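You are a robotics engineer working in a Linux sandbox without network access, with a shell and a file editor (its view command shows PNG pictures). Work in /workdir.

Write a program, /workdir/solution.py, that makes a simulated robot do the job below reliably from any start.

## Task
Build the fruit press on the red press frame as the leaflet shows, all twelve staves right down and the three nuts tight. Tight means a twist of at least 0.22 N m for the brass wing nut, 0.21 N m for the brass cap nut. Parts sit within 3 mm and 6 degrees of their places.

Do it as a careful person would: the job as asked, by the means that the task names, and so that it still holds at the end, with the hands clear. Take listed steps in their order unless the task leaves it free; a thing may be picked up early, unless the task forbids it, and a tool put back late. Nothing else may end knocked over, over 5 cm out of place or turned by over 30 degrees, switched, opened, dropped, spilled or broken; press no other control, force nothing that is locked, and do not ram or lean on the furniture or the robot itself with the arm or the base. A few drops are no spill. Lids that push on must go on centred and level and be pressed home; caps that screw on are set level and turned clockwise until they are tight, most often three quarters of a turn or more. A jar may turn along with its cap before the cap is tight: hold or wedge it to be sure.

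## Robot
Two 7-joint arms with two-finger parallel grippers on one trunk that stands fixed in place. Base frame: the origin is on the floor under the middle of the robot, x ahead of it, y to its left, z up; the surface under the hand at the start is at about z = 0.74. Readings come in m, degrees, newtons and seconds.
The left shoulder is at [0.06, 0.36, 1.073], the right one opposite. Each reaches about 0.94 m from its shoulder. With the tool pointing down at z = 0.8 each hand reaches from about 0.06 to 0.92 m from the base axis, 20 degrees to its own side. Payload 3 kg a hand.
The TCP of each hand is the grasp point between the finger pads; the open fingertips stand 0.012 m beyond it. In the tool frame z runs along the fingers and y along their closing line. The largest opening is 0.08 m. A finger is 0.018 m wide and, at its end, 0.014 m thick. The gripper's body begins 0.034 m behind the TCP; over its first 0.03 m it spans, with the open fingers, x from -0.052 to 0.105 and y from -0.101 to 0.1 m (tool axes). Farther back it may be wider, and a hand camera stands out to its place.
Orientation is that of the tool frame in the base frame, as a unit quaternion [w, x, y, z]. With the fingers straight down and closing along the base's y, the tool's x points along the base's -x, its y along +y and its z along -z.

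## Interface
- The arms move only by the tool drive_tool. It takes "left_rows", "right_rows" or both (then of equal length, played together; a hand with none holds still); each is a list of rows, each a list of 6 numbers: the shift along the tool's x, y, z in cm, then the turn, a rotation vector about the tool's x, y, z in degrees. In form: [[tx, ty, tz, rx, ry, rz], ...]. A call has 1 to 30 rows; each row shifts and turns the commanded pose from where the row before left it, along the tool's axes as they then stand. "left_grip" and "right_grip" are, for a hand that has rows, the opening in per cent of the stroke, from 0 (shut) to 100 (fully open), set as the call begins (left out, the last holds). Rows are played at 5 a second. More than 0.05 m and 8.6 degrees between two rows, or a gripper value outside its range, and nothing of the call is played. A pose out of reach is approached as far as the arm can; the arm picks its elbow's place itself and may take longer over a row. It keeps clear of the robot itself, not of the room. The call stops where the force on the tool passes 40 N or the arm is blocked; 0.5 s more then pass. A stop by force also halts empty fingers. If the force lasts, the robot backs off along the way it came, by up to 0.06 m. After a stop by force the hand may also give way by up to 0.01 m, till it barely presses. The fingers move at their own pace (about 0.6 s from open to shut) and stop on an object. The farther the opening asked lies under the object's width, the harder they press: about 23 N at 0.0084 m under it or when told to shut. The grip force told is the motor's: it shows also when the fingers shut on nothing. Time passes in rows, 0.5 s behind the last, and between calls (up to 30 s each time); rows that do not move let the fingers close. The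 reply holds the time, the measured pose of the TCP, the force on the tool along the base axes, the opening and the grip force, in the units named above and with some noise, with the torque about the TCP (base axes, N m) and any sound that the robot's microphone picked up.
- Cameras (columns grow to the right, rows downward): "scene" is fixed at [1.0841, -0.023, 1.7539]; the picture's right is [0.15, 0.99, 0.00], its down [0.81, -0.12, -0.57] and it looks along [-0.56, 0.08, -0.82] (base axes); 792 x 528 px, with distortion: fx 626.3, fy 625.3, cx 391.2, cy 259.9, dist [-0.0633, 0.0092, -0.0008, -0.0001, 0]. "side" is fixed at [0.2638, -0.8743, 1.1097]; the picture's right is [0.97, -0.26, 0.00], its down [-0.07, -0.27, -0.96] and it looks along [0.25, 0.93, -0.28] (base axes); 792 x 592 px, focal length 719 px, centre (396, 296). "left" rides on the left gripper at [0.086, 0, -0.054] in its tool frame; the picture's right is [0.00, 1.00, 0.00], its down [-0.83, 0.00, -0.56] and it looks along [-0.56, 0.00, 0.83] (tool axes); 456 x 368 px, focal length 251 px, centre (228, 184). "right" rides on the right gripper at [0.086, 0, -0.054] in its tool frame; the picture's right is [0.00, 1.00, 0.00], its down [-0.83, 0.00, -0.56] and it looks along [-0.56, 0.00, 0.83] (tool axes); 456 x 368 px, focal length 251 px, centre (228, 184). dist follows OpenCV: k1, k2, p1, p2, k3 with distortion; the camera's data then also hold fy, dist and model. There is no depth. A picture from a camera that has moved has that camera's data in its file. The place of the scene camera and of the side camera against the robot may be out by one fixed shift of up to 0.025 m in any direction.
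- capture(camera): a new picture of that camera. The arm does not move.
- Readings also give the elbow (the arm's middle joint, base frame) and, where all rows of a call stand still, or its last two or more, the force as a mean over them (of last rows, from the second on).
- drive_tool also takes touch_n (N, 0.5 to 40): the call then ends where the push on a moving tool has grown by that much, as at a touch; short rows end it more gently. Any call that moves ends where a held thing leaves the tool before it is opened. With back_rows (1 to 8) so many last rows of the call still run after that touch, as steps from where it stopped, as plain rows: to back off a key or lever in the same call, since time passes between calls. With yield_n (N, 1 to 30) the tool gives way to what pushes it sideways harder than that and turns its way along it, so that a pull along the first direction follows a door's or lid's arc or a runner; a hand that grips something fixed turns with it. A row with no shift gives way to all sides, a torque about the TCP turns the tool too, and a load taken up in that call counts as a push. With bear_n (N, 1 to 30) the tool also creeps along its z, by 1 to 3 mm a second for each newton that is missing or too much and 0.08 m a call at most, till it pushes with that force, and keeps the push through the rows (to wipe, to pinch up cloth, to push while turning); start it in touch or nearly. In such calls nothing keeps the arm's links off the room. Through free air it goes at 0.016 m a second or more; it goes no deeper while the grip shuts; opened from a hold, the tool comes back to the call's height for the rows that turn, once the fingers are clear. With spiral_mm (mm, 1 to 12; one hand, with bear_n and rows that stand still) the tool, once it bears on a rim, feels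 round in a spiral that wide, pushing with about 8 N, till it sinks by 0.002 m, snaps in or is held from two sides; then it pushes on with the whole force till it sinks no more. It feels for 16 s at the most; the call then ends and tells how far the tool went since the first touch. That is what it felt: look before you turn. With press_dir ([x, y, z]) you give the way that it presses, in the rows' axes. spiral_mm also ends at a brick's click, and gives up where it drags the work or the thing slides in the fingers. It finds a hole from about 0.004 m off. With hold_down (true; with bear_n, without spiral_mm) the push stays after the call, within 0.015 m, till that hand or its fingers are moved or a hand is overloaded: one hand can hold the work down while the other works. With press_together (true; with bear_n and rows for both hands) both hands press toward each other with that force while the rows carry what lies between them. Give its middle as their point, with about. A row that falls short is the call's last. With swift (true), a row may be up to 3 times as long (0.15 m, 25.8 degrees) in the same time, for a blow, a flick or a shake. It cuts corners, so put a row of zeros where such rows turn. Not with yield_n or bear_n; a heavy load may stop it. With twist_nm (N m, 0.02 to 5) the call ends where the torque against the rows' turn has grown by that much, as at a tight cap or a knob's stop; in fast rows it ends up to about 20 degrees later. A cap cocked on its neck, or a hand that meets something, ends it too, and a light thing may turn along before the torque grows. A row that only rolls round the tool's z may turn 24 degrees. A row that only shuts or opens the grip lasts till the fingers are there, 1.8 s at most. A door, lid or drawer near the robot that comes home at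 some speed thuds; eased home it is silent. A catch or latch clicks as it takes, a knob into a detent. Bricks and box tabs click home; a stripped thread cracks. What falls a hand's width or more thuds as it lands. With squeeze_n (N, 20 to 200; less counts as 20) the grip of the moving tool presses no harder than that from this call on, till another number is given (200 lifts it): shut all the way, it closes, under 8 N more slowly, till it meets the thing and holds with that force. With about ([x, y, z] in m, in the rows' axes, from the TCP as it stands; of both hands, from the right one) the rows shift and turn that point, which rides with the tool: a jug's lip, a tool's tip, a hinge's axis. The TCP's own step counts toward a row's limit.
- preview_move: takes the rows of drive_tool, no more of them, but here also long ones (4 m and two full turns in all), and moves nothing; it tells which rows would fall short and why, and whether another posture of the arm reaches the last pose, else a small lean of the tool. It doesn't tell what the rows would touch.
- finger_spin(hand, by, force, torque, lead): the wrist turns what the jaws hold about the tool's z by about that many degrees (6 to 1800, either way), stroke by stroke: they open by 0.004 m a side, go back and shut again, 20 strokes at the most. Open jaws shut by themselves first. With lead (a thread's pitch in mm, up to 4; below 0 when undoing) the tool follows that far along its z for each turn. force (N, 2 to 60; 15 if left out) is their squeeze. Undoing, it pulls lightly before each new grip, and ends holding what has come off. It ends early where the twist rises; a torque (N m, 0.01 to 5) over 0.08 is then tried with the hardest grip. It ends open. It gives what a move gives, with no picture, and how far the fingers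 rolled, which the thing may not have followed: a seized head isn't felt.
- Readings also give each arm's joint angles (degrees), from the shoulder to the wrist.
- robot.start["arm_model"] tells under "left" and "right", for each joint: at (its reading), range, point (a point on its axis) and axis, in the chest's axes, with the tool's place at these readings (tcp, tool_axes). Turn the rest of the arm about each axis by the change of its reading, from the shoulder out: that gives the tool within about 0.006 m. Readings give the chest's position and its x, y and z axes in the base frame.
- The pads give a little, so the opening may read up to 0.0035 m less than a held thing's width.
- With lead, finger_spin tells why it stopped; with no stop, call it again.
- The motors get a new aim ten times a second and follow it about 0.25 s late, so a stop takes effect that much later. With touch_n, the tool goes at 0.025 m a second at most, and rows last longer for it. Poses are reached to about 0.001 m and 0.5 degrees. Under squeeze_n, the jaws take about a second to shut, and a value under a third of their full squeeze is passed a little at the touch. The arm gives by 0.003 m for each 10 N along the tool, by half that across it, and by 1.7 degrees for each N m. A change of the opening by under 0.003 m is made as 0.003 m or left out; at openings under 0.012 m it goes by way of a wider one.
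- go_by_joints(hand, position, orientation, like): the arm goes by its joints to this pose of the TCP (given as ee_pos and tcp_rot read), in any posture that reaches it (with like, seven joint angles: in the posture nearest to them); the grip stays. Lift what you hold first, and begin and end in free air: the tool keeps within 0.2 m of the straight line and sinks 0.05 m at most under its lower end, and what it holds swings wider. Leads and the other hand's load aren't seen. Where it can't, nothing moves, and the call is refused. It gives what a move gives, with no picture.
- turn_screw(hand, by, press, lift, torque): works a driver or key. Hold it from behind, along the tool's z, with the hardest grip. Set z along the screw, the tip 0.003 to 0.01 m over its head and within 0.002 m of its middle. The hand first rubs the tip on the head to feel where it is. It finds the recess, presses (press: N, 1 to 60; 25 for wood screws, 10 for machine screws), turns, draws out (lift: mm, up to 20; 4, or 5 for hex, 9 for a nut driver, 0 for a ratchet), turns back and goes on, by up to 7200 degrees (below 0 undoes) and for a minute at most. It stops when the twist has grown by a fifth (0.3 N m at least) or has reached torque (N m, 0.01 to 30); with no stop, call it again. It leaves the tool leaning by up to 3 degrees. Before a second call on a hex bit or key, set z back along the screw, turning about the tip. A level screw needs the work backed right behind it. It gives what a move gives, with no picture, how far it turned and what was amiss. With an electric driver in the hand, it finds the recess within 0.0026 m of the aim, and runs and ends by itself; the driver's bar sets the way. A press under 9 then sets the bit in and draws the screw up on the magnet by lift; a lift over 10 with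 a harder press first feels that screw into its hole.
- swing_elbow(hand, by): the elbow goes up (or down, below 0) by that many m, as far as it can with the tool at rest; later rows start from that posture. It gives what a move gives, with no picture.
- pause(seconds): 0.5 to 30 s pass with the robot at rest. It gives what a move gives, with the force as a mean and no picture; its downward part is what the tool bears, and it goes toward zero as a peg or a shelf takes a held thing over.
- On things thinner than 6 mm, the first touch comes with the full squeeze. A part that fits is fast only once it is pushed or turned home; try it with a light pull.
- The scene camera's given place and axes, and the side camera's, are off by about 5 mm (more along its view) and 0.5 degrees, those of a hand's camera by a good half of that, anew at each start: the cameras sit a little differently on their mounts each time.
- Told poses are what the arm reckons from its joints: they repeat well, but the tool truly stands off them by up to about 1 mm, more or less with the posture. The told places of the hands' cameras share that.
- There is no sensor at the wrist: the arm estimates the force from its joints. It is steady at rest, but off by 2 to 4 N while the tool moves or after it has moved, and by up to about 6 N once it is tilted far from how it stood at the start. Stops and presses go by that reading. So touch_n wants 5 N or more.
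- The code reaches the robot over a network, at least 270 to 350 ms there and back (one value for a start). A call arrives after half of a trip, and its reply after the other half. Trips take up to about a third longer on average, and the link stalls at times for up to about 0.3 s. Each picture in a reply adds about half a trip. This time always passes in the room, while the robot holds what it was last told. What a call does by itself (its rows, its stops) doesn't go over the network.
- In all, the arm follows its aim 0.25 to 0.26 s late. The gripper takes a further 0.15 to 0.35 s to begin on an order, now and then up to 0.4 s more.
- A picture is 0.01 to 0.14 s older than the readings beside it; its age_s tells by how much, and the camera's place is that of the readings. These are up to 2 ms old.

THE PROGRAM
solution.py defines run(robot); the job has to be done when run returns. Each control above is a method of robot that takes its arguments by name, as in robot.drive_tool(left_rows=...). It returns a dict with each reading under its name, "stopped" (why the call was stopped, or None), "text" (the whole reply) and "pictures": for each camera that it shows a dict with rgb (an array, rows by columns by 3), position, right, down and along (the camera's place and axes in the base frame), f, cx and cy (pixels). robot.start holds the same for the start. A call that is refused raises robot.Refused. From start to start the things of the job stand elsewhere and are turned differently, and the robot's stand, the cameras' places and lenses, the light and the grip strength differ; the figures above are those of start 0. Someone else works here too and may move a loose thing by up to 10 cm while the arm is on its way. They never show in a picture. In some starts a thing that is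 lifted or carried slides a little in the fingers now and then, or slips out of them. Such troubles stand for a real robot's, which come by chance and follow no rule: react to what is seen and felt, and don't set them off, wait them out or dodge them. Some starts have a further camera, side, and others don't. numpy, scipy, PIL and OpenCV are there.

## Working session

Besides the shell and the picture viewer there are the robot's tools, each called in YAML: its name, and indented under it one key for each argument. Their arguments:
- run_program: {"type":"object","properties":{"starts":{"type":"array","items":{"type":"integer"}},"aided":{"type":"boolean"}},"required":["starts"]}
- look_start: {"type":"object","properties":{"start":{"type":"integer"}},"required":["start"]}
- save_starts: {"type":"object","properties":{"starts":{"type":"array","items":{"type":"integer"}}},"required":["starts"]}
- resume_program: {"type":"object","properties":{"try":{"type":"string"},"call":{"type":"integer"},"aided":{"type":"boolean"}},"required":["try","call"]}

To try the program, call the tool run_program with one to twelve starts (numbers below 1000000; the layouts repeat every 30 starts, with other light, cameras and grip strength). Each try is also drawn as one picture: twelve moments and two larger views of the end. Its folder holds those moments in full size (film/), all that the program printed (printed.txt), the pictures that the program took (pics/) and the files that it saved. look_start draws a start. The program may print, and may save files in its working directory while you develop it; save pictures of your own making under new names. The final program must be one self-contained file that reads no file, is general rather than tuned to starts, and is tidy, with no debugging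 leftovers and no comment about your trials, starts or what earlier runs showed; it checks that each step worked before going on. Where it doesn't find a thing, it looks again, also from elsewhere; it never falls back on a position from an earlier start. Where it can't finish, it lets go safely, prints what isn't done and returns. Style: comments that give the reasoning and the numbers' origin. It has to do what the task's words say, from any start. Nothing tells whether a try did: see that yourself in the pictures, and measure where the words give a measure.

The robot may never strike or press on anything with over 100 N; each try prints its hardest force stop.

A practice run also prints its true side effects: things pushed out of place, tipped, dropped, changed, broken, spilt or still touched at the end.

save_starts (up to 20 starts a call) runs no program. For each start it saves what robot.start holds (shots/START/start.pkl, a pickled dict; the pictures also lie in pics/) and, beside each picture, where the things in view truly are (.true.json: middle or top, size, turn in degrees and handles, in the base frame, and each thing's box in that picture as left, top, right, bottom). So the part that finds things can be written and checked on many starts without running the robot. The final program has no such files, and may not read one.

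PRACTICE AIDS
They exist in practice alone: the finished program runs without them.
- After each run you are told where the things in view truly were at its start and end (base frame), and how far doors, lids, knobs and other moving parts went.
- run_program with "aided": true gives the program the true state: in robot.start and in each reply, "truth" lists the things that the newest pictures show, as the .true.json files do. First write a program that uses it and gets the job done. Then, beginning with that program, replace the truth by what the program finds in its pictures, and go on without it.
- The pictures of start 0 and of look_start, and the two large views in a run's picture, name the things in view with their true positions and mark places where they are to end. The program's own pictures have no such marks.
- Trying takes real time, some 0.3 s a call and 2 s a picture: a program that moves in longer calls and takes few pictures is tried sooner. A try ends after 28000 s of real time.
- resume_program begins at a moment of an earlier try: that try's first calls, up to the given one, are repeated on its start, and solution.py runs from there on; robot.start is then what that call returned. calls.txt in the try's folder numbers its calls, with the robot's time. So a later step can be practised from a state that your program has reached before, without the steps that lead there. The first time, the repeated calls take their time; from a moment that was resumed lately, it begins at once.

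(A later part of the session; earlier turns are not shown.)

```bash
cd /workdir; cat src/c_vision.py
```

```text
# --------------------------------------------------------------------------
# Seeing. Colour tells roughly where a part is; the edges of its model, fitted
# to those of the picture, then give its pose to a fraction of a pixel.
# --------------------------------------------------------------------------

def ramp(value, start, full):
    return np.clip((value - start) / (full - start), 0.0, 1.0)


class View:
    """A picture of a hand's camera, with the tool's pose at that moment."""

    def __init__(self, picture, arm):
        self.arm, self.tool, self.gap = arm, arm.pose.copy(), arm.gap
        self.fingers = finger_shape(round(arm.gap, 4))
        self.image = cv2.GaussianBlur(picture["rgb"].astype(np.float32), (0, 0), 0.6)
        # Pixel centres lie half a pixel off the corner-based cx and cy.
        self.lens = np.array([[picture["f"], 0, picture["cx"] - 0.5],
                              [0, picture["f"], picture["cy"] - 0.5], [0, 0, 1]])

    @property
    def camera(self):
        return self.tool @ self.arm.mount

    def pixels(self, points):
        """Where points of the camera's frame fall in the picture."""
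        return points[..., :2] / np.maximum(points[..., 2:], 0.005) * self.lens[0, 0] + self.lens[:2, 2]

    def shows(self, points):
        rows, columns = self.image.shape[:2]
        spots = self.pixels(points)
        return (points[:, 2] > 0.02) & (spots > 4).all(axis=1) & (spots < (columns - 5, rows - 5)).all(axis=1)

    def blockers(self, things):
        """The fingers and the things, as shapes with poses in the camera's frame."""
        return [(self.fingers, inv(self.arm.mount))] + [
            (thing.shape, inv(self.camera) @ thing.pose) for thing in things]

    def open_to(self, points, blockers):
        """Which points of the camera's frame the picture shows unhidden."""
        seen = self.shows(points)
        for shape, pose in blockers:
            if seen.any():
                local = inv(pose)
                seen[seen] = ~shape.hides(apply(local, points[seen]), place_of(local))
        return seen

    def share(self, thing, others):
        """The share of a thing that is in the picture and that nothing else hides."""
        return self.open_to(apply(inv(self.camera), thing.skin), self.blockers(others)).mean()

    def edges(self, shape, pose, blockers):
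        """The visible edge points of a shape at a pose in the camera's frame,
        with their edges' directions."""
        points, tangents = shape.edges_from(place_of(inv(pose)))
        seen = self.open_to(apply(pose, points), [(shape, pose), *blockers])
        return points[seen], tangents[seen]

    def across(self, points, tangents):
        """Pixels of edge points of the camera's frame, and the normals there."""
        spots = self.pixels(points)
        along = self.pixels(points + tangents * 1e-4) - spots
        along /= np.linalg.norm(along, axis=-1, keepdims=True) + 1e-12
        return spots, along[..., ::-1] * (1, -1)

    def search(self, spots, normals, reach):
        """Along each normal: the offset of the best step in colour, and its size."""
        offsets = np.arange(-reach - 1, reach + 1.01, 0.5)
        line = spots[:, None] + offsets[:, None] * normals[:, None]
        along = (normals[:, ::-1] * (1, -1))[:, None]
        profile = sum(cv2.remap(self.image, (line + k * along).astype(np.float32), None,
                                cv2.INTER_CUBIC, borderMode=cv2.BORDER_REPLICATE)
                      for k in (-1, 0, 1)) / 3
        slope = np.linalg.norm(profile[:, 2:] - profile[:, :-2], axis=2)
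        before, here, after = slope[:, :-2], slope[:, 1:-1], slope[:, 2:]
        peak = (here >= before) & (here > after) & (here > 3.0)
        offset = offsets[2:-2] + peak * 0.25 * (before - after) / np.minimum(before - 2 * here + after, -1e-6)
        merit = peak * np.sqrt(here) * np.exp(-0.5 * (offset / (0.6 * reach)) ** 2)
        best = np.arange(len(spots)), merit.argmax(axis=1)
        return offset[best], here[best] * peak[best]

    def grain(self):
        """The direction of the colour steps at each pixel, as a doubled angle so
        that dark-to-light and light-to-dark agree. Steps under 5 levels fade."""
        right, down = (cv2.Sobel(self.image, cv2.CV_32F, *order) / 8 for order in ((1, 0), (0, 1)))
        xx, yy, xy = (product.sum(axis=2) for product in (right * right, down * down, right * down))
        return cv2.GaussianBlur(np.dstack([xx - yy, 2 * xy]) / (xx + yy + 25.0)[..., None], (0, 0), 0.8)

    def scan(self, shape, pose, offsets, blockers):
        """How well a shape's edges agree with the picture's when it is moved by
        each of the offsets, all in the camera's frame: a sum, and of how many."""
        points, tangents = self.edges(shape, pose, blockers)
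        if len(points) == 0:
            return np.zeros(len(offsets)), 0
        keep = slice(None, None, len(points) // 160 + 1)
        points, tangents = apply(pose, points[keep]), tangents[keep] @ pose[:3, :3].T
        nx, ny = self.across(points, tangents)[1].T
        found = cv2.remap(self.grain, self.pixels(points + offsets[:, None]).astype(np.float32), None,
                          cv2.INTER_LINEAR)
        return found[..., 0] @ (nx * nx - ny * ny) + found[..., 1] @ (2 * nx * ny), len(points)

    def cover(self, blockers, margin=3):
        """A mask of the pixels that these shapes take up."""
        mask = np.zeros(self.image.shape[:2], np.uint8)
        for shape, pose in blockers:
            for _, _, corners in shape.solids:
                corners = apply(pose, corners)
                if corners[:, 2].max() > 0.02:
                    spots = np.round(self.pixels(corners)).astype(np.int32)
                    cv2.fillConvexPoly(mask, cv2.convexHull(spots), 1)
        return cv2.dilate(mask, np.ones((margin, margin), np.uint8)) > 0

    def tints(self):
        """How much each pixel looks like each material, from 0 to 1. Exposure and
        cast differ, so the colours are taken against the grey table's: as log
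        ratios the paint is 0.7 redder, brass 0.7 and beech 0.3 yellower, steel
        0.5 lighter and the black parts 0.6 or more darker."""
        logs = np.log(self.image + 6.0)
        logs = np.dstack([logs.mean(axis=2), logs[..., 0] - logs[..., 1], logs[..., 1] - logs[..., 2]])
        plain = (np.abs(logs[..., 1:]) < 0.2).all(axis=2) & ~self.cover(self.blockers([]))
        light, red, yellow = np.moveaxis(logs - np.median(logs[plain | ~plain.any()], axis=0), 2, 0)
        paint, brass = ramp(red, 0.35, 0.55), ramp(yellow, 0.42, 0.58)
        unyellow = 1 - ramp(yellow, 0.14, 0.26)
        return {"red": paint, "brass": brass * (1 - paint) * ramp(red, 0.0, 0.08),
                "wood": ramp(yellow, 0.12, 0.22) * (1 - brass) * (1 - paint),
                "black": ramp(-light - np.maximum(red, 0), 0.15, 0.5) * unyellow,
                "white": ramp(light, 0.1, 0.35) * (1 - ramp(red, 0.12, 0.25)) * unyellow}

    def render(self, blockers, colours, window=np.s_[:, :]):
        """The depth of the shapes at each pixel of a window, and for each of the colours
        whether the shapes could show it there."""
        rows, columns = np.indices(self.image.shape[:2], np.float32)[(..., *window)]
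        rays = np.dstack([columns, rows, np.ones_like(rows)]) @ np.float32(np.linalg.inv(self.lens).T)
        depth, shown = np.full(rows.shape, 2.0, np.float32), np.zeros((*rows.shape, len(colours)), np.uint8)
        for shape, pose in blockers:
            for (normals, offsets, corners), colour in zip(shape.solids, shape.colours):
                corners = apply(pose, corners)
                spots, ahead = self.pixels(corners) - (columns[0, 0], rows[0, 0]), corners[:, 2] > 0.01
                (left, top), (right, bottom) = np.maximum([spots.min(axis=0), spots.max(axis=0) + 2], 0).astype(int)
                box = np.s_[top:bottom, left:right] if ahead.all() else np.s_[:, :]
                if ahead.any() and depth[box].size:
                    normals = normals @ pose[:3, :3].T
                    rate = np.moveaxis(rays[box] @ np.float32(normals.T) + 1e-9, 2, 0)
                    far = np.float32(offsets + normals @ pose[:3, 3])[:, None, None] / rate
                    enter = np.where(rate < 0, far, 0).max(axis=0)
                    hit = (enter < np.where(rate > 0, far, 2).min(axis=0)) & (enter < depth[box])
                    depth[box][hit], shown[box][hit] = enter[hit], [other in colour for other in colours]
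        return depth, shown

    def clues(self, shape, others, window=np.s_[:, :]):
        """For each pixel: the depth of the other things, how much it has one of a shape's
        colours, and how much of that the other things, 2 pixels wider, don't account for."""
        colours = sorted({colour.split()[0] for colour in shape.colours})
        depth, shown = self.render(self.blockers(others), colours, window)
        tints = np.dstack([self.tints[colour][window] for colour in colours])
        shown = cv2.dilate(shown, np.ones((5, 5), np.uint8)).reshape(tints.shape)
        return depth, tints.max(axis=2), (tints * (1 - shown)).max(axis=2)

    def overlap(self, thing, others):
        """How well the pixels of a thing's colour, on it and round it, make up its outline:
        those that do, and all that count. Where the others have that colour too, few do."""
        own = self.blockers([thing])[1:]
        around = cv2.dilate(self.cover(own, 1).astype(np.uint8), np.ones((9, 9), np.uint8))
        if not around.any():
            return np.zeros(2)
        window = ndimage.find_objects(around)[0]
        depth, tint, new = self.clues(thing.shape, others, window)
        own = self.render(own, [], window)[0] < np.minimum(depth + 2 * MM, 1.9)
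        return np.array([new[own].sum(), (new * around[window]).sum() + (1 - 0.9 * tint - 0.1 * new)[own].sum()])

    def from_above(self, image, corner, step, size):
        """An image of this view, resampled over a level grid of the base frame."""
        pose = inv(self.camera)
        plane = self.lens @ np.column_stack([pose[:3, 0] * step, pose[:3, 1] * step, apply(pose, corner)])
        return cv2.warpPerspective(image, plane, size, flags=cv2.WARP_INVERSE_MAP | cv2.INTER_LINEAR)


class Fit:
    """Fits models' edges to pictures.

    sights: (view, shape, pose_of, blockers) each, where pose_of(x) is the
    shape's pose in the camera's frame. spreads: how far each number of x (mm or
    degrees) may be expected off 0. reaches: the search's width in each round."""

    def __init__(self, sights, spreads, reaches=(5, 3, 2, 1.5)):
        self.x = np.zeros(len(spreads))
        prior = np.diag(1.0 / np.asarray(spreads, float) ** 2)
        self.doubt, self.match, self.count = np.asarray(spreads, float), 0.0, 0
        for reach in reaches:
            parts = [self.measure(*sight, reach) for sight in sights]
            parts = [part for part in parts if part is not None]
            if not parts:
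                return
            miss, slopes, trust = (np.concatenate(column) for column in zip(*parts))
            step = np.zeros(len(self.x))
            for _ in range(8):
                # Cauchy weights; an edge point is good to about half a pixel.
                weight = 4 * trust / (1 + ((miss - slopes @ step) / (0.25 * reach)) ** 2)
                normal = (slopes.T * weight) @ slopes + prior
                step = np.linalg.solve(normal, (slopes.T * weight) @ miss - prior @ self.x)
            self.x = self.x + step
        self.doubt = np.sqrt(np.diag(np.linalg.inv(normal)))
        self.match = float(np.mean(trust / (1 + ((miss - slopes @ step) / 0.7) ** 4)))
        self.count = len(miss)

    def measure(self, view, shape, pose_of, blockers, reach):
        pose = pose_of(self.x)
        points, tangents = view.edges(shape, pose, blockers)
        if len(points) == 0:
            return None
        points = apply(pose, points)
        spots, normals = view.across(points, tangents @ pose[:3, :3].T)
        miss, size = view.search(spots, normals, reach)
        # How each point's pixel goes along its normal as the point moves.
        pull = np.column_stack([normals, -np.sum(normals * points[:, :2], axis=1) / points[:, 2]])
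        pull *= view.lens[0, 0] / points[:, 2:]
        back = inv(pose)
        changes = np.array([pose_of(self.x + 1e-3 * basis) @ back - np.eye(4) for basis in np.eye(len(self.x))])
        lever = pull[:, :, None] * np.column_stack([points, np.ones(len(points))])[:, None]
        slopes = lever.reshape(-1, 12) @ changes[:, :3].reshape(-1, 12).T / 1e-3
        return miss, slopes, np.minimum(size / 12.0, 1.0)


def lattice(*reaches, step):
    """Offsets out to the given reach along each axis."""
    axes = [np.arange(-round(reach / step), round(reach / step) + 1) * step for reach in reaches]
    return np.stack(np.meshgrid(*axes, indexing="ij"), axis=-1).reshape(-1, len(axes))


def calibrate_on_pads(view):
    """Finds where a camera sits on its hand from the open fingers' pads."""
    pads, pose = pad_shape(view.gap), inv(NOMINAL_MOUNT)
    offsets = lattice(7 * MM, 7 * MM, 15 * MM, step=0.6 * MM)
    rough = NOMINAL_MOUNT @ shift(*-offsets[view.scan(pads, pose, offsets, [])[0].argmax()])
    fit = Fit([(view, pads, lambda x: inv(rough @ at_mm(*x)), [])], [2.0] * 3, (3, 2, 1.5))
    view.arm.mount = rough @ at_mm(*fit.x)
    return fit.match


def ring(radius, z, count=12, start=0.0):
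    return np.column_stack([polygon(radius, count, start), np.full(count, z)])


def spread_out(xs, ys, z):
    return np.array([(x, y, z) for x in xs for y in ys], float)


@dataclasses.dataclass
class Looks:
    """How to spot a kind of part: points (mm) that have its colour and points
    just outside it, the steps of the search, and the ways it may rest. Each
    rest is a pose on the table and the turn after which it looks the same."""
    colour: str
    inside: np.ndarray
    outside: np.ndarray
    step: float
    yaws: range
    rests: tuple
    yaw_step: float = 4.0


UPRIGHT = np.eye(4)
# On its side a wing nut rests on its hub, and can roll 17 degrees onto either wing.
WING_NUT_LYING = at_mm(y=12.0, z=HUB_RADIUS) @ turn(X * 90)
STAVE_LYING = at_mm(x=-STAVE_LENGTH / 2, z=5.0) @ turn(Y * 90)
STAVE_ON_EDGE = at_mm(z=8.0) @ STAVE_LYING @ turn(Z * 90)
CROSS = np.vstack([ring(radius, 10, 4) for radius in (10, 25, 38, 50)])
LOOKS = {
    "frame": Looks("red", np.vstack([ring(50, 45, 6), ring(98, 55)]), ring(116, 55, 12, 15), 5, range(1),
                   ((UPRIGHT, 360),), 2.0),
    "leaflet": Looks("white", np.vstack([spread_out([0.58 * z], range(-195, 196, 65), z) for z in (15, 70)]),
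                     np.vstack([spread_out([-15], range(-195, 196, 65), 0),
                                *(spread_out([0.58 * z], both(235), z) for z in (10, 40, 70))]),
                     8, range(-20, 21, 4), ((UPRIGHT, 360),), 1.0),
    "cage": Looks("black", np.vstack([ring(66, 82), ring(66, 8)]),
                  np.vstack([ring(95, 88), ring(90, 0), ring(20, 44, 4)]), 6, range(1), ((UPRIGHT, 180),), 2.5),
    "head": Looks("red", spread_out(range(-132, 133, 24), both(7), BAR_TOP),
                  np.vstack([spread_out((-120, -60, 60, 120), both(27), BAR_TOP),
                             spread_out(both(152), (-7, 0, 7), BAR_TOP)]), 5, range(0, 180, 4), ((UPRIGHT, 180),), 1.0),
    "stave": Looks("wood", spread_out(range(-52, 53, 13), both(7), 10),
                   np.vstack([spread_out((-45, 0, 45), both(24), 5), spread_out(both(70), both(7), 5)]),
                   4, range(0, 180, 8), ((STAVE_LYING, 180), (STAVE_ON_EDGE, 180)), 2.0),
    "collar": Looks("white", ring(8, 8), np.vstack([ring(18, 4, 8), ring(0, 8, 3)]), 2, range(1), ((UPRIGHT, 1),)),
    "wing nut": Looks("brass", np.vstack([ring(6, 12, 6), ring(12, 12, 8)]), ring(30, 8, 8), 3, range(1),
                      (*((WING_NUT_LYING @ turn(Z * roll), 360) for roll in (0, -17, 17)), (UPRIGHT, 180)), 10.0),
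    "handle": Looks("black", CROSS, np.vstack([ring(radius, 6, 4, 45) for radius in (35, 50)] + [ring(72, 6, 4)]),
                    3, range(0, 90, 7), ((UPRIGHT, 90),), 2.0),
    "cap nut": Looks("brass", np.vstack([ring(4, 22, 4), ring(10, 20, 8)]), ring(24, 12, 8), 3, range(1),
                     ((UPRIGHT, 36),), 9.0),
}


def spot_by_colour(kind, views, others, middle, reach, count):
    """The likeliest places of a part within reach of middle, as upright poses."""
    looks = LOOKS[kind]
    step = looks.step * MM
    corner, cells = middle - (reach, reach, 0), int(2 * reach / step) + 1
    rim = int(np.hypot(*looks.outside[:, :2].T).max() / looks.step) + 2
    tints = [(view.tints[looks.colour] * ~view.cover(view.blockers(others))).astype(np.float32) for view in views]

    @functools.cache
    def level(z):
        return sum(view.from_above(tint, corner + (-rim * step, -rim * step, z), step, (cells + 2 * rim,) * 2)
                   for view, tint in zip(views, tints))

    def share(points):
        starts = np.round(points[:, :2] / step).astype(int) + rim
        return sum(level(z)[y:y + cells, x:x + cells] for (x, y), z in zip(starts, points[:, 2])) / len(points)

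    scores = np.array([share(apply(turn(Z * yaw), looks.inside * MM)) - share(apply(turn(Z * yaw), looks.outside * MM))
                       for yaw in looks.yaws])
    best = scores.max(axis=0)
    peaks = np.argwhere((best == ndimage.maximum_filter(best, 9)) & (best > 0.15))
    peaks = sorted(peaks, key=lambda cell: -best[tuple(cell)])[:count]
    return [flat(*(corner + (column * step, line * step, 0)), looks.yaws[scores[:, line, column].argmax()])
            for line, column in peaks]


LEVEL, FREE = (5, 5, 0.3, 0.1, 0.1, 6), (5, 5, 5, 8, 8, 8)


def refine(thing, views, others, spreads):
    """Fits a thing's pose to pictures; the spreads are along and about the base's axes."""
    start, middle = thing.pose, shift(*thing.middle)

    def pose_of(x):
        return middle @ nudge(x) @ inv(middle) @ start

    fit = Fit([(view, thing.shape, lambda x, back=inv(view.camera): back @ pose_of(x), view.blockers(others))
               for view in views], spreads, (3, 2, 1.5))
    thing.pose, thing.edges = pose_of(fit.x), fit.match * fit.count / (fit.count + 10)


def by_its_lugs(cage, views, others):
    """But for its lugs the cage looks much the same every 30 degrees, and upside down.
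    Gives the pose in which their edges agree clearly best with the pictures."""
    poses = [pose @ turn(Z * yaw) for pose in (cage.pose, cage.upended()) for yaw in range(0, 180, 30)]
    offsets, scores = lattice(MM, MM, 0, step=MM), []
    for pose in poses:
        hiding = [*others, Thing("cage", pose)]
        scans = [view.scan(SHAPES["lugs"], inv(view.camera) @ pose, offsets, view.blockers(hiding)) for view in views]
        scores.append(sum(total.max() for total, _ in scans) / (sum(count for _, count in scans) + 30))
    return poses[np.argmax(scores)] if max(scores) > scores[0] + 0.08 else cage.pose


def sighting(kind, pose, views, others, spreads=LEVEL):
    """A part fitted to pictures from a pose near by, rated from 0 to 1 by its edges and its colour."""
    thing = Thing(kind, pose)
    refine(thing, views, others, spreads)
    if kind == "cage":
        thing.pose = by_its_lugs(thing, views, others)
        refine(thing, views, others, spreads)
    shared, joined = sum(view.overlap(thing, others) for view in views)
    thing.colour = shared / (joined + 1)
    return thing


def match_edges(kind, views, others, poses, reach, keep=3):
    """Tries poses, each shifted level by up to reach, and fits the best few. Gives
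    the best as a Thing, rated from 0 to 1 by its edges and by its colour."""
    nearest = min(norm(place_of(view.camera) - place_of(poses[0])) for view in views)
    level = lattice(reach, reach, 0, step=max(nearest / views[0].lens[0, 0], reach / 12))
    blockers = [view.blockers(others) for view in views]
    tried = []
    for pose in poses:
        scans = [view.scan(SHAPES[kind], inv(view.camera) @ pose, level @ view.camera[:3, :3], hide)
                 for view, hide in zip(views, blockers)]
        score = sum(total for total, _ in scans) / (sum(count for _, count in scans) + 10)
        tried.append((score.max(), shift(*level[score.argmax()]) @ pose))
    found = []
    scores = [-1.0] + [score for score, _ in tried] + [-1.0]
    peaks = [item for item, before, after in zip(tried, scores, scores[2:]) if item[0] >= max(before, after)]
    for _, pose in sorted(peaks, key=lambda item: -item[0])[:keep]:
        found.append(sighting(kind, pose, views, others))
    return max(found, key=lambda thing: thing.rating)


def best_views(thing, views, others):
    return sorted(views, key=lambda view: -view.share(thing, others) / norm(place_of(view.camera) - thing.middle))[:3]


def recognise(thing, views, others, reach=0.01):
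    """A thing as the pictures show it, within reach and 8 degrees of its pose."""
    middle = shift(*thing.middle)
    poses = [middle @ turn(Z * yaw) @ inv(middle) @ thing.pose @ turn(Z * roll)
             for roll in ((0, -17, 17) if thing.on_its_side else (0,)) for yaw in (-8, -4, 0, 4, 8)]
    return match_edges(thing.kind, best_views(thing, views, others), others, poses, reach, 2)


def find(kind, views, others, middle, reach, count=3):
    """Candidates for a part lying on the table round middle, the best first."""
    looks, found = LOOKS[kind], []
    for spot in spot_by_colour(kind, views, others, middle, reach, count):
        showing = best_views(Thing(kind, spot), views, others)
        poses = []
        for rest, period in looks.rests:
            span = period if len(looks.yaws) == 1 else 2 * looks.yaws.step
            poses += [spot @ turn(Z * yaw) @ rest for yaw in np.arange(-span / 2, span / 2, looks.yaw_step)]
        found.append(match_edges(kind, showing, others, poses, (looks.step + 5) * MM, 6 if kind == "cage" else 3))
    return sorted(found, key=lambda thing: -thing.rating)


class Swarm:
    """Many guesses at the pose of a part that may lie anyhow. Each keeps the best of a
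    few random steps, first by colour alone, then by the edges too; the worst die out."""

    def __init__(self, kind, views, others, table):
        self.shape, self.views, self.table = SHAPES[kind], views, table
        self.dice = np.random.default_rng(0)
        self.centre = self.shape.filling().mean(axis=0)
        self.filling = np.float32(self.shape.filling() - self.centre)
        self.maps = []
        for view in views:
            depth, tint, new = view.clues(self.shape, others)
            self.maps.append(np.dstack([depth, new + tint - 1, view.grain]).astype(np.float32))
        self.turns, self.places = np.zeros((0, 3, 3)), np.zeros((0, 3))

    def read(self, points, turns, places):
        """For each view: the points of each guess in the camera's frame, the turns that take
        them there, whether they are in the picture, and the map's values where they show."""
        for view, clues in zip(self.views, self.maps):
            back = inv(view.camera)
            into = np.float32(back[:3, :3] @ turns).transpose(0, 2, 1)
            local = points @ into + np.float32(apply(back, places))[:, None]
            found = cv2.remap(clues, view.pixels(local).astype(np.float32), None, cv2.INTER_LINEAR)
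            yield local, into, found[..., 0] > 0, found[..., 1:] * (local[..., 2:] < found[..., :1] + 2 * MM)

    def score(self, turns, places, by_edges):
        """The unexplained colour that each guess covers, less the other colours, as a mean over
        the views and two blank ones. A low guess is likelier, but none can be in the table."""
        total, count, slim = 0.0, 2.0, np.linalg.inv(np.cov(self.filling.T))
        for local, into, inside, found in self.read(self.filling, turns, places):
            sight = np.einsum("nij,nj->ni", into, local[:, 0] / np.linalg.norm(local[:, 0], axis=1, keepdims=True))
            outline = np.sqrt(3 * np.sum(sight @ slim * sight, axis=1) / np.trace(slim))
            total, count = total + outline * found[..., 0].mean(axis=1), count + inside.mean(axis=1)
        keep = slice(None, None, len(self.shape.points) // 120 + 1)
        points, tangents = np.float32(self.shape.points[keep] - self.centre), np.float32(self.shape.tangents[keep])
        for local, into, _, found in self.read(points, turns, places) if by_edges else ():
            along = tangents @ into
            x, y = (along[..., k] * local[..., 2] - local[..., k] * along[..., 2] for k in (0, 1))
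            total += 2 * np.mean((found[..., 1] * (y * y - x * x) - found[..., 2] * 2 * x * y) / (x * x + y * y + 1e-12), axis=1)
        heights = places[:, 2] - self.table
        sunk = np.maximum(0, -heights - (turns[:, 2] @ points.T).min(axis=1))
        return total / count - heights - sunk / (30 * MM)

    def seed(self, middle, reach):
        """Guesses round the points, on the rays of unexplained pixels, that the views agree on best."""
        points = [middle]
        for view, clues in zip(self.views, self.maps):
            spots = np.argwhere(clues[..., 1] > 0.3)[:, ::-1]
            if len(spots):
                spots = self.dice.choice(spots, 30000 // len(self.views))
                rays = np.column_stack([spots, np.ones(len(spots))]) @ (view.camera[:3, :3] @ np.linalg.inv(view.lens)).T
                heights = self.table + 0.26 * self.dice.random(len(spots)) ** 2
                points.append(place_of(view.camera) + rays * ((heights - view.camera[2, 3]) / rays[:, 2])[:, None])
        points = np.vstack(points)
        points = points[np.linalg.norm((points - middle)[:, :2], axis=1) < reach]
        readings = list(self.read(np.zeros((1, 3), np.float32), np.tile(np.eye(3), (len(points), 1, 1)), points))
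        scores = sum(found[:, 0, 0] for *_, found in readings) / (2 + sum(inside[:, 0] for _, _, inside, _ in readings))
        # One point from each 4 mm cell, so that a large patch doesn't crowd out the rest.
        points = points[np.argsort(-scores)][:max(1, np.sum(scores > 0.15))]
        points = points[np.sort(np.unique(np.round(points / (4 * MM)), axis=0, return_index=True)[1])][:3000]
        self.turns = Rotation.from_quat(self.dice.normal(size=(20000, 4))).as_matrix()
        anchors = self.dice.choice(self.filling, len(self.turns))
        self.places = self.dice.choice(points, len(self.turns)) - np.einsum("nij,nj->ni", self.turns, anchors)

    def climb(self, count, steps, by_edges):
        """Keeps the best count guesses, and tries each size of step (mm, at the part's rim) six times."""
        scores = self.score(self.turns, self.places, by_edges)
        best = np.argsort(-scores)[:count]
        turns, places, scores = self.turns[best], self.places[best], scores[best]
        radii = np.sqrt(np.sum(self.filling ** 2) / len(self.filling) - np.mean(self.filling ** 2, axis=0))
        for step in np.repeat(steps, 6) * MM:
            noise = self.dice.normal(size=(2, count, 3)) * step * (self.dice.random((2, count, 3)) < 0.5)
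            new_turns = turns @ Rotation.from_rotvec(noise[0] / radii).as_matrix()
            new_places = places + np.einsum("nij,nj->ni", turns, noise[1])
            new_scores = self.score(new_turns, new_places, by_edges)
            better = new_scores > scores
            turns[better], places[better], scores[better] = new_turns[better], new_places[better], new_scores[better]
        best = np.argsort(-scores)
        self.turns, self.places = turns[best], places[best]

    def leaders(self, count):
        """The best few poses that differ."""
        poses = []
        for matrix, place in zip(self.turns, self.places):
            pose = from_axes(*matrix.T, place) @ shift(*-self.centre)
            if all(norm(rotvec_of(inv(other) @ pose)) > 10 or norm(place_of(other) - place_of(pose)) > 0.005 for other in poses):
                poses.append(pose)
        return poses[:count]


def locate(kind, views, others, middle, reach):
    """The likeliest pose of a part that may lie anyhow within reach of middle, which is on the table."""
    swarm = Swarm(kind, views, others, middle[2])
    swarm.seed(middle, reach)
    size = np.sqrt(np.mean(swarm.filling ** 2)) / (10 * MM)
    swarm.climb(1500, np.array([5, 4, 3]) * size, False)
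    swarm.climb(600, np.array([3, 2, 1.5, 1]) * size, False)
    swarm.climb(400, (3, 2, 1.5, 1), True)
    swarm.climb(100, (2, 1.5, 1, 0.7, 0.5), True)
    poses = swarm.leaders(5)
    if kind == "cap nut":   # its outline is much the same either way up
        poses += [Thing(kind, pose).upended() for pose in poses]
    return max((sighting(kind, pose, best_views(Thing(kind, pose), views, others), others, FREE) for pose in poses),
               key=lambda thing: thing.rating)
```

```bash
cd /workdir; cat dev/dry.py dev/t24.py dev/t18.py dev/lib.py; cat dev/tr.sh; cat dev/cov.py
```

```text
"""dry.py layouts...: kinematic dry run of the planning (no vision, no contact)"""
exec(open('/workdir/dev/lib.py').read())
LOG=[]
def say(*a): LOG.append(' '.join(map(str,a)))
def save(s): pass
class Fake:
    class Refused(Exception): pass
    def __init__(s,n): s.start=dict(fake(n).start); s.t=0
    def drive_tool(s,**k):
        side='left' if 'left_rows' in k else 'right';a=s.shop.arms[side=='right'];r=dict(a.reply);pose,q=a.pose,a.joints;r['stopped']=None
        for w in k[side+'_rows']:
            assert norm(w[:3])<=5 and (norm(w[3:])<=8.6 or (norm(w[:5])==0 and abs(w[5])<=24)),w
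            pose=pose@shift(*np.array(w[:3])/100)@turn(w[3:]);q2=a.solve(pose,q,10,.1)
            if q2 is None or a.slack(q2)<0: LOG.append(f'!! joint end {side} {q2} {place_of(pose)}')
            q=q if q2 is None else q2;s.t+=.2
            if 'touch_n' not in k and norm(w)>0:
                O=[t for t in s.shop.others(a.load) if t is not s.shop.target]
                c=[(clearance(*a.balls(pose,q,a.gap,False),[t],.001),t.kind) for t in O]
                if min(c)[0]<0: LOG.append(f'!! hits {min(c)} {side} {place_of(pose)}')
        s.t+=.85
        x,y,z,w=Rotation.from_matrix(pose[:3,:3]).as_quat();r[side+'_tcp_rot']=[w,x,y,z];r[side+'_ee_pos']=place_of(pose);r[side+'_joint angles']=q
        if side+'_grip' in k: r[side+'_finger_gap']=k[side+'_grip']*.0008 or s.shop.width
        return r
    def swing_elbow(s,hand,**k):
        a=s.shop.arms[hand=='right'];r=dict(a.reply);r[hand+'_joint angles']=a.natural(a.pose);r['stopped']=None;s.t+=2.5;return r
    go_by_joints=swing_elbow
class V:
    def share(s,*a): return 1
Arm.look=lambda s:V()
class Dry(Press):
    target=None
    def survey(s): pass
    def review(s): pass
    def spot(s,*a): return True
    def check_hold(s,*a): return 0
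    def aim(s,*a): return np.eye(4)
    def approach(s,t,p): s.width=p.grip.width;s.target=t;return Press.approach(s,t,p)
    def search(s,t,*a): t.state='loose'
    def lower(s,arm,goal): arm.slide(-(arm.load.pose[2,3]-goal[2,3])*Z,touch_n=10);return 0
    def inspect(s,arm,t,poses,state): t.pose,t.state=poses[0],state
    def screw_on(s,t): s.put_in(t)
    def attempt(s,f,*a):
        try: f(*a);return True
        except Trouble as e:
            LOG.append(f'!! TROUBLE {e} {a and hasattr(a[0],"pose") and (a[0].middle-place_of(s.frame.pose))*1000}')
            for arm in s.arms: arm.load=None
            if hasattr(a[0],'pose'): a[0].pose=a[0].seat;a[0].state='built in'
            return True
if __name__=='__main__':
  for n in map(int,sys.argv[1:]):
    LOG.clear();t0=time.time();r=Fake(n);s=r.shop=Dry(r);s.things=layout(n).things;s.frame=s.things[2]
    for t in s.things:
        if t.kind=='leaflet': t.state='fixed'
    s.build()
    picks=[l for l in LOG if l.startswith('pick')]
    print(n,f'cpu {time.time()-t0:.0f} sim {r.t:.0f} picks {len(picks)}',*[ '|'.join(l.split()[1:2]+[w for w in l.split() if '/' in w]+l.split('lean')[1].split()[:1]+['R']*('rough True' in l)+['S']*('slant True' in l)) for l in picks if 'rough True' in l or float(l.split('/')[0].split()[-1])>.8 or float(l.split('/')[1].split()[0])>2.6],*list(dict.fromkeys(l for l in LOG if l.startswith('!!')))[:4],flush=True)
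    open(f'/tmp/dry{n}.txt','w').write('\n'.join(LOG))
exec(open('/workdir/dev/lib.py').read())
s,V=surveyed('029_start44')
print([(t.kind,((t.pose[:3,3]-place_of(s.frame.pose))*1000).round(),round(yaw_of(t.pose))) for t in s.things if t.kind not in('stave',)])
c=s.all_of('collar')[1]
ims=[draw(v,s.things,scale=1.3,dot=4) for v in V[1:5]+V[7:9]]
cv2.imwrite('/workdir/v/s.png',grid(ims,3))
s.give_seats()
t0=time.time();print('effort',s.effort(c,s.others(c)),time.time()-t0)
G=all_grips(c);print(len(G))
from collections import Counter
out=[]
for g in G:
    tool=c.pose@g.pose
    for a in s.arms:
        skin=apply(tool,np.vstack([a.skin,finger_skin(round(g.opening,3))]))
        cl=min((clearance(skin,0,[t]),t.kind) for t in s.others(c))
        if cl[0]>-0.002 and skin[:,2].min()>s.table-MM: out.append((round(180-tilt_of(tool)),round(yaw_of(tool@FINGERS_DOWN)),a.side,round(cl[0]*1000,1),cl[1],str(blame(s,a,tool,g.opening,c))))
seen=set()
for o in out:
    if o[:3] not in seen: seen.add(o[:3]);print(o)
print(s.plan_dragging(c))
"""offline survey on saved views"""
exec(open('/workdir/dev/lib.py').read())
for run in sys.argv[1:]:
    run=os.path.basename(glob.glob(f'/workdir/runs/{run}')[0]);t0=time.time()
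    s,V=surveyed(run);old=[t for t in s.things];s.things=[t for t in old if t.kind in('pedestal','frame','rack','stave')]
    middle=place_of(s.frame.pose);out=[]
    for l in find("leaflet",V,s.others(),middle+.3*X,.25,1):
        out.append(f'leaf {l.edges:.2f}/{l.colour:.2f}');s.things.append(Thing('leaflet',l.pose,'fixed'))
    for kind in LOOSE_PARTS:
        f=find(kind,V,s.others(),middle,.75,1 if kind in('head','cage') else 3)
        d=min(norm(t.middle-f[0].middle) for t in old if t.kind==kind)/MM if f else -1
        out.append(f'{kind[:3]} {f[0].rating:.2f}' +(f'({f[1].rating:.2f})' if len(f)>1 else '')+(f' !!{d:.0f}' if d>2 else '') if f else kind+' none')
        if f: s.things.append(Thing(kind,f[0].pose))
    print(run,f'{time.time()-t0:.0f}s',*out,flush=True)
import pickle,sys,glob,time,os,json
for _f in sorted(glob.glob('/workdir/src/[a-z]_*.py')): exec(compile(open(_f).read(),_f,'exec'))
np.set_printoptions(precision=3,suppress=True,linewidth=200)
class R: pass
def fake(s):
    r=R();r.start=pickle.load(open(f'/workdir/shots/{s%30}/start.pkl','rb'));return r
def survey(d):
    c,out,truth=pickle.load(open(d+'/views.pkl','rb'));r=fake(int(d.split('start')[-1]));arms={h:Arm(r,h) for h in('left','right')};vs=[]
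    for h,pose,gap,pic in out:
        a=arms[h];a.pose=pose;a.gap=gap;vs.append(View(pic,a))
    return c,arms,vs,truth
def row(ims):
    h=max(i.shape[0] for i in ims);return np.hstack([cv2.copyMakeBorder(i,0,h-i.shape[0],0,4,0) for i in ims])
def col(ims):
    w=max(i.shape[1] for i in ims);return np.vstack([cv2.copyMakeBorder(i,0,4,0,w-i.shape[1],0) for i in ims])
def grid(ims,n): return col([row(ims[k:k+n]) for k in range(0,len(ims),n)])
def draw(v,things,at=None,size=None,scale=2,fingers=False,text='',block=None,gamma=1,dot=8):
    size=size or v.image.shape[1::-1]
    o=np.zeros(2) if at is None else np.round(v.pixels(apply(inv(v.camera),at))-np.array(size)/2)
    im=cv2.warpAffine(v.image[...,::-1].copy(),np.array([[scale,0,-o[0]*scale],[0,scale,-o[1]*scale]],float),(int(size[0]*scale),int(size[1]*scale)),flags=cv2.INTER_CUBIC)
    im=(255*(np.clip(im,0,255)/255.)**gamma).astype('u1');B=v.blockers(things if block is None else block)
    for sh,T in v.blockers(things)[0 if fingers else 1:]:
        P,_=v.edges(sh,T,B if sh is not v.fingers else [])
        for q in (v.pixels(apply(T,P))-o)*scale: cv2.circle(im,tuple(int(a) for a in np.round(q*8)),dot,(0,255,0),-1,cv2.LINE_AA,3)
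    cv2.putText(im,text,(2,14),0,.45,(0,255,255),1);return im
def loadview(run,n):
    d=pickle.load(open(f'/workdir/runs/{run}/view{n:04d}.pkl','rb'));a=Arm(fake(int(run.split('start')[-1])),d['side']);a.pose,a.gap,a.mount,a.hold=d['tool'],d['gap'],d['mount'],d['hold']
    things=[Thing(*t) for t in d['things']];a.load=None if d['load'] is None else things[d['load']]
    return View(d['pic'],a),things
def views(run): return [int(f[-8:-4]) for f in sorted(glob.glob(f'/workdir/runs/{run}/view0*.pkl'))]
def mmdeg(T): return np.r_[place_of(T)/MM,rotvec_of(T)]
def say(*a): print(*a)
def loadstate(run,n=None):
    f=sorted(glob.glob(f'/workdir/runs/{run}*/state*.pkl'))[-1] if n is None else glob.glob(f'/workdir/runs/{run}*/state{n:04d}.pkl')[0]
    d=pickle.load(open(f,'rb'));r=R();r.start=d['start'];shop=Press(r);shop.things=[]
    for t in d['things']:
        o=Thing(t['kind'],t['pose']); t.pop('rating',0); o.__dict__.update(t); shop.things.append(o)
    shop.frame=shop.things[d['frame']]; shop.table=d['table']; shop.active=shop.arms[d['active']=='right']
    for a,(m,h,l,r) in zip(shop.arms,d['arms']):
        a.mount,a.hold,a.load=m,h,None if l is None else shop.things[l]; a.read(r)
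    return shop
def blame(s,arm,pose,gap,thing,lifts=(0,.02,.05)):
    q=arm.natural(pose)
    if q is None: return 'reach'
    P,r=arm.balls(pose,q,gap,False);c=[(round(min(clearance(P+l*Z,r,[t]) for l in lifts)*1000,1),t.kind) for t in s.others(thing)]
    return sorted(c)[:2],round(arm.slack(q)),round(((P[:,2]-r).min()-s.table)*1000,1)
def layout(n):
    s=Press(fake(n));s.things=[Thing(*t) for t in pickle.load(open('/workdir/dev/layouts.pkl','rb'))[n] if t[1][0,3]>.05];s.frame=s.things[2];return s
def advance(s,stage):
    cage,head=s.all_of('cage')[0],s.all_of('head')[0]
    if stage>=1: cage.pose=s.frame.pose@at_mm(z=45)@turn(Z*90)
    if stage>=2:
        for k,t in enumerate(s.all_of('stave')): t.pose=cage.pose@turn(Z*(15+30*k))@at_mm(x=66)
    if stage>=3: head.pose=s.frame.pose@at_mm(z=142)@turn(Z*90)
def table_of(T): return Thing('surround',[t for t in T if t.kind=='frame'][0].pose,'fixed')
def surveyed(run):
    n=int(sorted(glob.glob(f'/workdir/runs/{run}/state*.pkl'))[0][-8:-4]);s=loadstate(run,n);V=[loadview(run,k)[0] for k in views(run) if k<=n]
    for v in V: v.arm.mount=s.arms[v.arm.side=='right'].mount
    return s,V
# tr.sh RUN [before]: the lines that lead up to each trouble
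for d in /workdir/runs/$1*; do echo "== $(basename $d)"; grep -vE "\] (turn|survey|clear)" $d/say.txt | awk '/\] spot/ && q {next} {q=/TROUBLE/ || (q && /\] (spot|set down)/); print}' | grep -B${2:-3} --no-group-separator TROUBLE | cut -c1-150 | sed 's/rough False //;s/slant False //'; done
"""cov.py kind zone first last: dry recovery of randomly placed drops"""
__name__='x';exec(open('/workdir/dev/dry.py').read())
kind,zone=sys.argv[1].replace('_',' '),sys.argv[2]
RESTS={'stave':[STAVE_LYING]*5+[STAVE_ON_EDGE],'collar':[np.eye(4)],'wing nut':[WING_NUT_LYING]*4+[np.eye(4)],'handle':[np.eye(4)],
 'cap nut':[np.eye(4),at_mm(z=23.7)@turn(X*180),at_mm(y=12,z=11.5)@turn(X*82)],'cage':[np.eye(4),at_mm(z=88)@turn(X*180),at_mm(y=44,z=77.3)@turn(X*90)@turn(Z*90)]}
def setup(seed):
    rng=np.random.default_rng(seed);n=seed%30;r=Fake(n);s=r.shop=Dry(r);s.things=layout(n).things;s.frame=s.things[2]
    for t in s.things:
        if t.kind=='leaflet': t.state='fixed'
    s.give_seats();order=['cage','stave','head','collar','wing nut','handle','cap nut'];t=s.all_of(kind)[rng.integers(len(s.all_of(kind)))]
    for o in s.things:
        if o.kind in order and o is not t and (order.index(o.kind)<order.index(kind) or o.kind==kind=='stave'): o.pose,o.state=o.seat,'built in'
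    while 1:
        a=rng.uniform(0,6.28)
        if zone=='table': p=(rng.uniform(-190,170),np.sign(t.seat[1,3]-s.frame.pose[1,3]+1e-9*rng.normal())*rng.uniform(0,290),0);
        if zone=='tray': p=(*rng.uniform(78,100)*np.array([np.cos(a),np.sin(a)]),45)
        if zone=='plate': p=(*rng.uniform(15,55)*np.array([np.cos(a),np.sin(a)]),154.6)
        if zone=='table' and np.hypot(*p[:2])<100: continue
        t.pose=s.frame.pose@at_mm(*p)@turn(Z*rng.uniform(0,360))@RESTS[kind][rng.integers(len(RESTS[kind]))]
        if clearance(t.skin+.6*MM*Z,0,s.others(t))>0: return s,r,t,p
if sys.argv[3]!='-':
  for seed in (range(int(sys.argv[3]),int(sys.argv[4])) if len(sys.argv)==5 else map(int,sys.argv[4:])):
    if seed%30 in (10,26): continue
    LOG.clear();t0=time.time();s,r,t,p=setup(seed);ti=tilt_of(t.pose);yw=np.degrees(np.arctan2(t.pose[1,2],t.pose[0,2]))
    try: s.put_in(t);res='ok'
    except Trouble as e: res='FAIL '+str(e)[:40]+str(((t.middle-place_of(s.frame.pose))*1000).round())
    print(seed,np.round(p).astype(int),f'tilt {ti:.0f} hd {yw:.0f} cpu {time.time()-t0:.0f}',res,*[l[0]+[w for w in l.split() if '/' in w][0][:3] for l in LOG if l[:4] in('pick','drag') and '/' in l],*list(dict.fromkeys(l[:40] for l in LOG if l.startswith('!!')))[:1],flush=True)
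    open(f'/tmp/cov_{sys.argv[1]}_{zone}_{seed}.txt','w').write('\n'.join(LOG))
```

```bash
cd /workdir; export OMP_NUM_THREADS=1; (python3 dev/t24.py > /tmp/t24.txt 2>&1 &) ; python3 dev/dry.py 14; sleep 5; cat /tmp/t24.txt | cut -c1-220 | head -60; grep -h "Trouble" runs/029_start49/printed.txt | head -5
```

```text
14 cpu 46 sim 690 picks 23 stave|1.06/1.23|20 collar|1.03/1.14|20|R wing|1.15/1.45|0|R !! TROUBLE no hand can take the collar to its seat [112.  65.   4.]
[('pedestal', array([-539.,  459.,  333.]), 0), ('pedestal', array([-539., -261.,  333.]), 0), ('frame', array([0., 0., 0.]), 0), ('rack', array([-26., 215.,   1.]), 0), ('rack', array([ -24., -215.,   -1.]), 0), ('leafl
effort inf 3.1540729999542236
1640
(0, 0, 'left', -0.7, 'frame', "([(-20.7, 'frame'), (23.5, 'rack')], 27, np.float64(0.8))")
(0, 0, 'right', -0.7, 'frame', "([(-25.3, 'frame'), (23.5, 'rack')], 41, np.float64(0.8))")
(0, 15, 'left', 2.5, 'frame', "([(-20.7, 'frame'), (23.0, 'rack')], 27, np.float64(0.8))")
(0, 15, 'right', 2.5, 'frame', "([(-25.3, 'frame'), (23.0, 'rack')], 41, np.float64(0.8))")
(0, 30, 'left', 3.0, 'frame', "([(-20.7, 'frame'), (11.5, 'leaflet')], 27, np.float64(0.8))")
(0, 30, 'right', 3.0, 'frame', "([(-24.1, 'frame'), (11.5, 'leaflet')], 41, np.float64(0.8))")
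(0, 45, 'left', -1.3, 'leaflet', "([(-20.7, 'frame'), (-1.3, 'leaflet')], 28, np.float64(0.8))")
(0, 45, 'right', -1.3, 'leaflet', "([(-23.4, 'frame'), (-1.3, 'leaflet')], 41, np.float64(0.8))")
(0, 60, 'left', -1.5, 'leaflet', "([(-20.7, 'frame'), (-1.5, 'leaflet')], 28, np.float64(0.8))")
(0, 60, 'right', -1.5, 'leaflet', "([(-23.1, 'frame'), (-1.5, 'leaflet')], 41, np.float64(0.8))")
(0, -180, 'left', -0.9, 'leaflet', "([(-21.2, 'frame'), (-1.4, 'leaflet')], 28, np.float64(0.8))")
(0, -180, 'right', -0.9, 'leaflet', "([(-22.1, 'frame'), (-1.4, 'leaflet')], 41, np.float64(0.8))")
(0, -165, 'left', -1.5, 'leaflet', "([(-21.1, 'frame'), (-1.5, 'leaflet')], 28, np.float64(0.8))")
(0, -165, 'right', -1.5, 'leaflet', "([(-21.9, 'frame'), (-1.5, 'leaflet')], 41, np.float64(0.8))")
(0, -150, 'left', -1.2, 'leaflet', "([(-21.2, 'frame'), (-1.2, 'leaflet')], 28, np.float64(0.8))")
(0, -150, 'right', -1.2, 'leaflet', "([(-26.9, 'frame'), (-1.2, 'leaflet')], 24, np.float64(0.8))")
(0, -135, 'left', -1.4, 'leaflet', "([(-21.1, 'frame'), (-1.4, 'leaflet')], 28, np.float64(0.8))")
(0, -135, 'right', -1.4, 'leaflet', "([(-26.6, 'frame'), (-1.4, 'leaflet')], 9, np.float64(0.8))")
(0, -120, 'left', -1.5, 'leaflet', "([(-21.1, 'frame'), (-1.5, 'leaflet')], 28, np.float64(0.8))")
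(0, -120, 'right', -1.5, 'leaflet', 'reach')
(10, 0, 'left', -0.4, 'frame', "([(-0.4, 'frame'), (10.2, 'leaflet')], 6, np.float64(0.8))")
(10, 0, 'right', -0.4, 'frame', "([(-9.0, 'frame'), (13.4, 'leaflet')], 28, np.float64(0.8))")
(20, 0, 'left', -1.3, 'leaflet', 'reach')
(20, 0, 'right', -1.4, 'leaflet', 'reach')
(34, 0, 'left', -1.4, 'leaflet', 'reach')
(34, 0, 'right', -1.3, 'leaflet', 'reach')
(48, 0, 'left', -1.4, 'leaflet', 'reach')
(48, 0, 'right', -1.4, 'leaflet', 'reach')
(0, 10, 'left', -1.1, 'frame', "([(-20.7, 'frame'), (23.0, 'rack')], 27, np.float64(0.8))")
(0, 10, 'right', -1.1, 'frame', "([(-25.3, 'frame'), (23.0, 'rack')], 41, np.float64(0.8))")
(10, 10, 'left', 4.3, 'frame', "([(4.3, 'frame'), (15.8, 'leaflet')], 10, np.float64(0.8))")
(10, 10, 'right', 4.3, 'frame', "([(-12.3, 'frame'), (7.3, 'leaflet')], 27, np.float64(0.8))")
(20, 10, 'left', -1.2, 'leaflet', 'reach')
(20, 10, 'right', -1.4, 'leaflet', 'reach')
(34, 10, 'left', -1.4, 'leaflet', 'reach')
(34, 10, 'right', -1.5, 'leaflet', 'reach')
(48, 10, 'left', -1.5, 'leaflet', 'reach')
(48, 10, 'right', -1.5, 'leaflet', 'reach')
(0, 20, 'left', 2.9, 'frame', "([(-20.7, 'frame'), (23.0, 'rack')], 27, np.float64(0.8))")
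(0, 20, 'right', 2.9, 'frame', "([(-24.9, 'frame'), (23.0, 'rack')], 41, np.float64(0.8))")
(10, 20, 'left', 8.2, 'frame', "([(2.0, 'frame'), (14.8, 'leaflet')], 14, np.float64(0.8))")
(10, 20, 'right', 3.9, 'leaflet', "([(-16.2, 'frame'), (3.9, 'leaflet')], 26, np.float64(0.8))")
(20, 20, 'left', 5.6, 'leaflet', 'reach')
(20, 20, 'right', -1.3, 'leaflet', 'reach')
(34, 20, 'left', -1.5, 'leaflet', 'reach')
(34, 20, 'right', -1.5, 'leaflet', 'reach')
(48, 20, 'left', -1.5, 'leaflet', 'reach')
(48, 20, 'right', -1.5, 'leaflet', 'reach')
(10, 30, 'left', 5.9, 'leaflet', "([(-2.1, 'frame'), (5.9, 'leaflet')], 17, np.float64(0.8))")
(10, 30, 'right', 3.2, 'leaflet', "([(-20.8, 'frame'), (3.2, 'leaflet')], 26, np.float64(0.8))")
(20, 30, 'left', -1.2, 'leaflet', 'reach')
(20, 30, 'right', -1.5, 'leaflet', 'reach')
(34, 30, 'left', -1.5, 'leaflet', 'reach')
(34, 30, 'right', -1.5, 'leaflet', 'reach')
(48, 30, 'left', -1.4, 'leaflet', 'reach')
(48, 30, 'right', -1.4, 'leaflet', 'reach')
(0, 40, 'left', 0.3, 'leaflet', "([(-20.7, 'frame'), (0.3, 'leaflet')], 28, np.float64(0.8))")
Trouble: the stave slipped out of the right hand.
Trouble: a move was refused: it found no way there; nothing moved.
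Trouble: the wing nut was not found.
Trouble: the wing nut was not found.
Trouble: the wing nut was not found.
```

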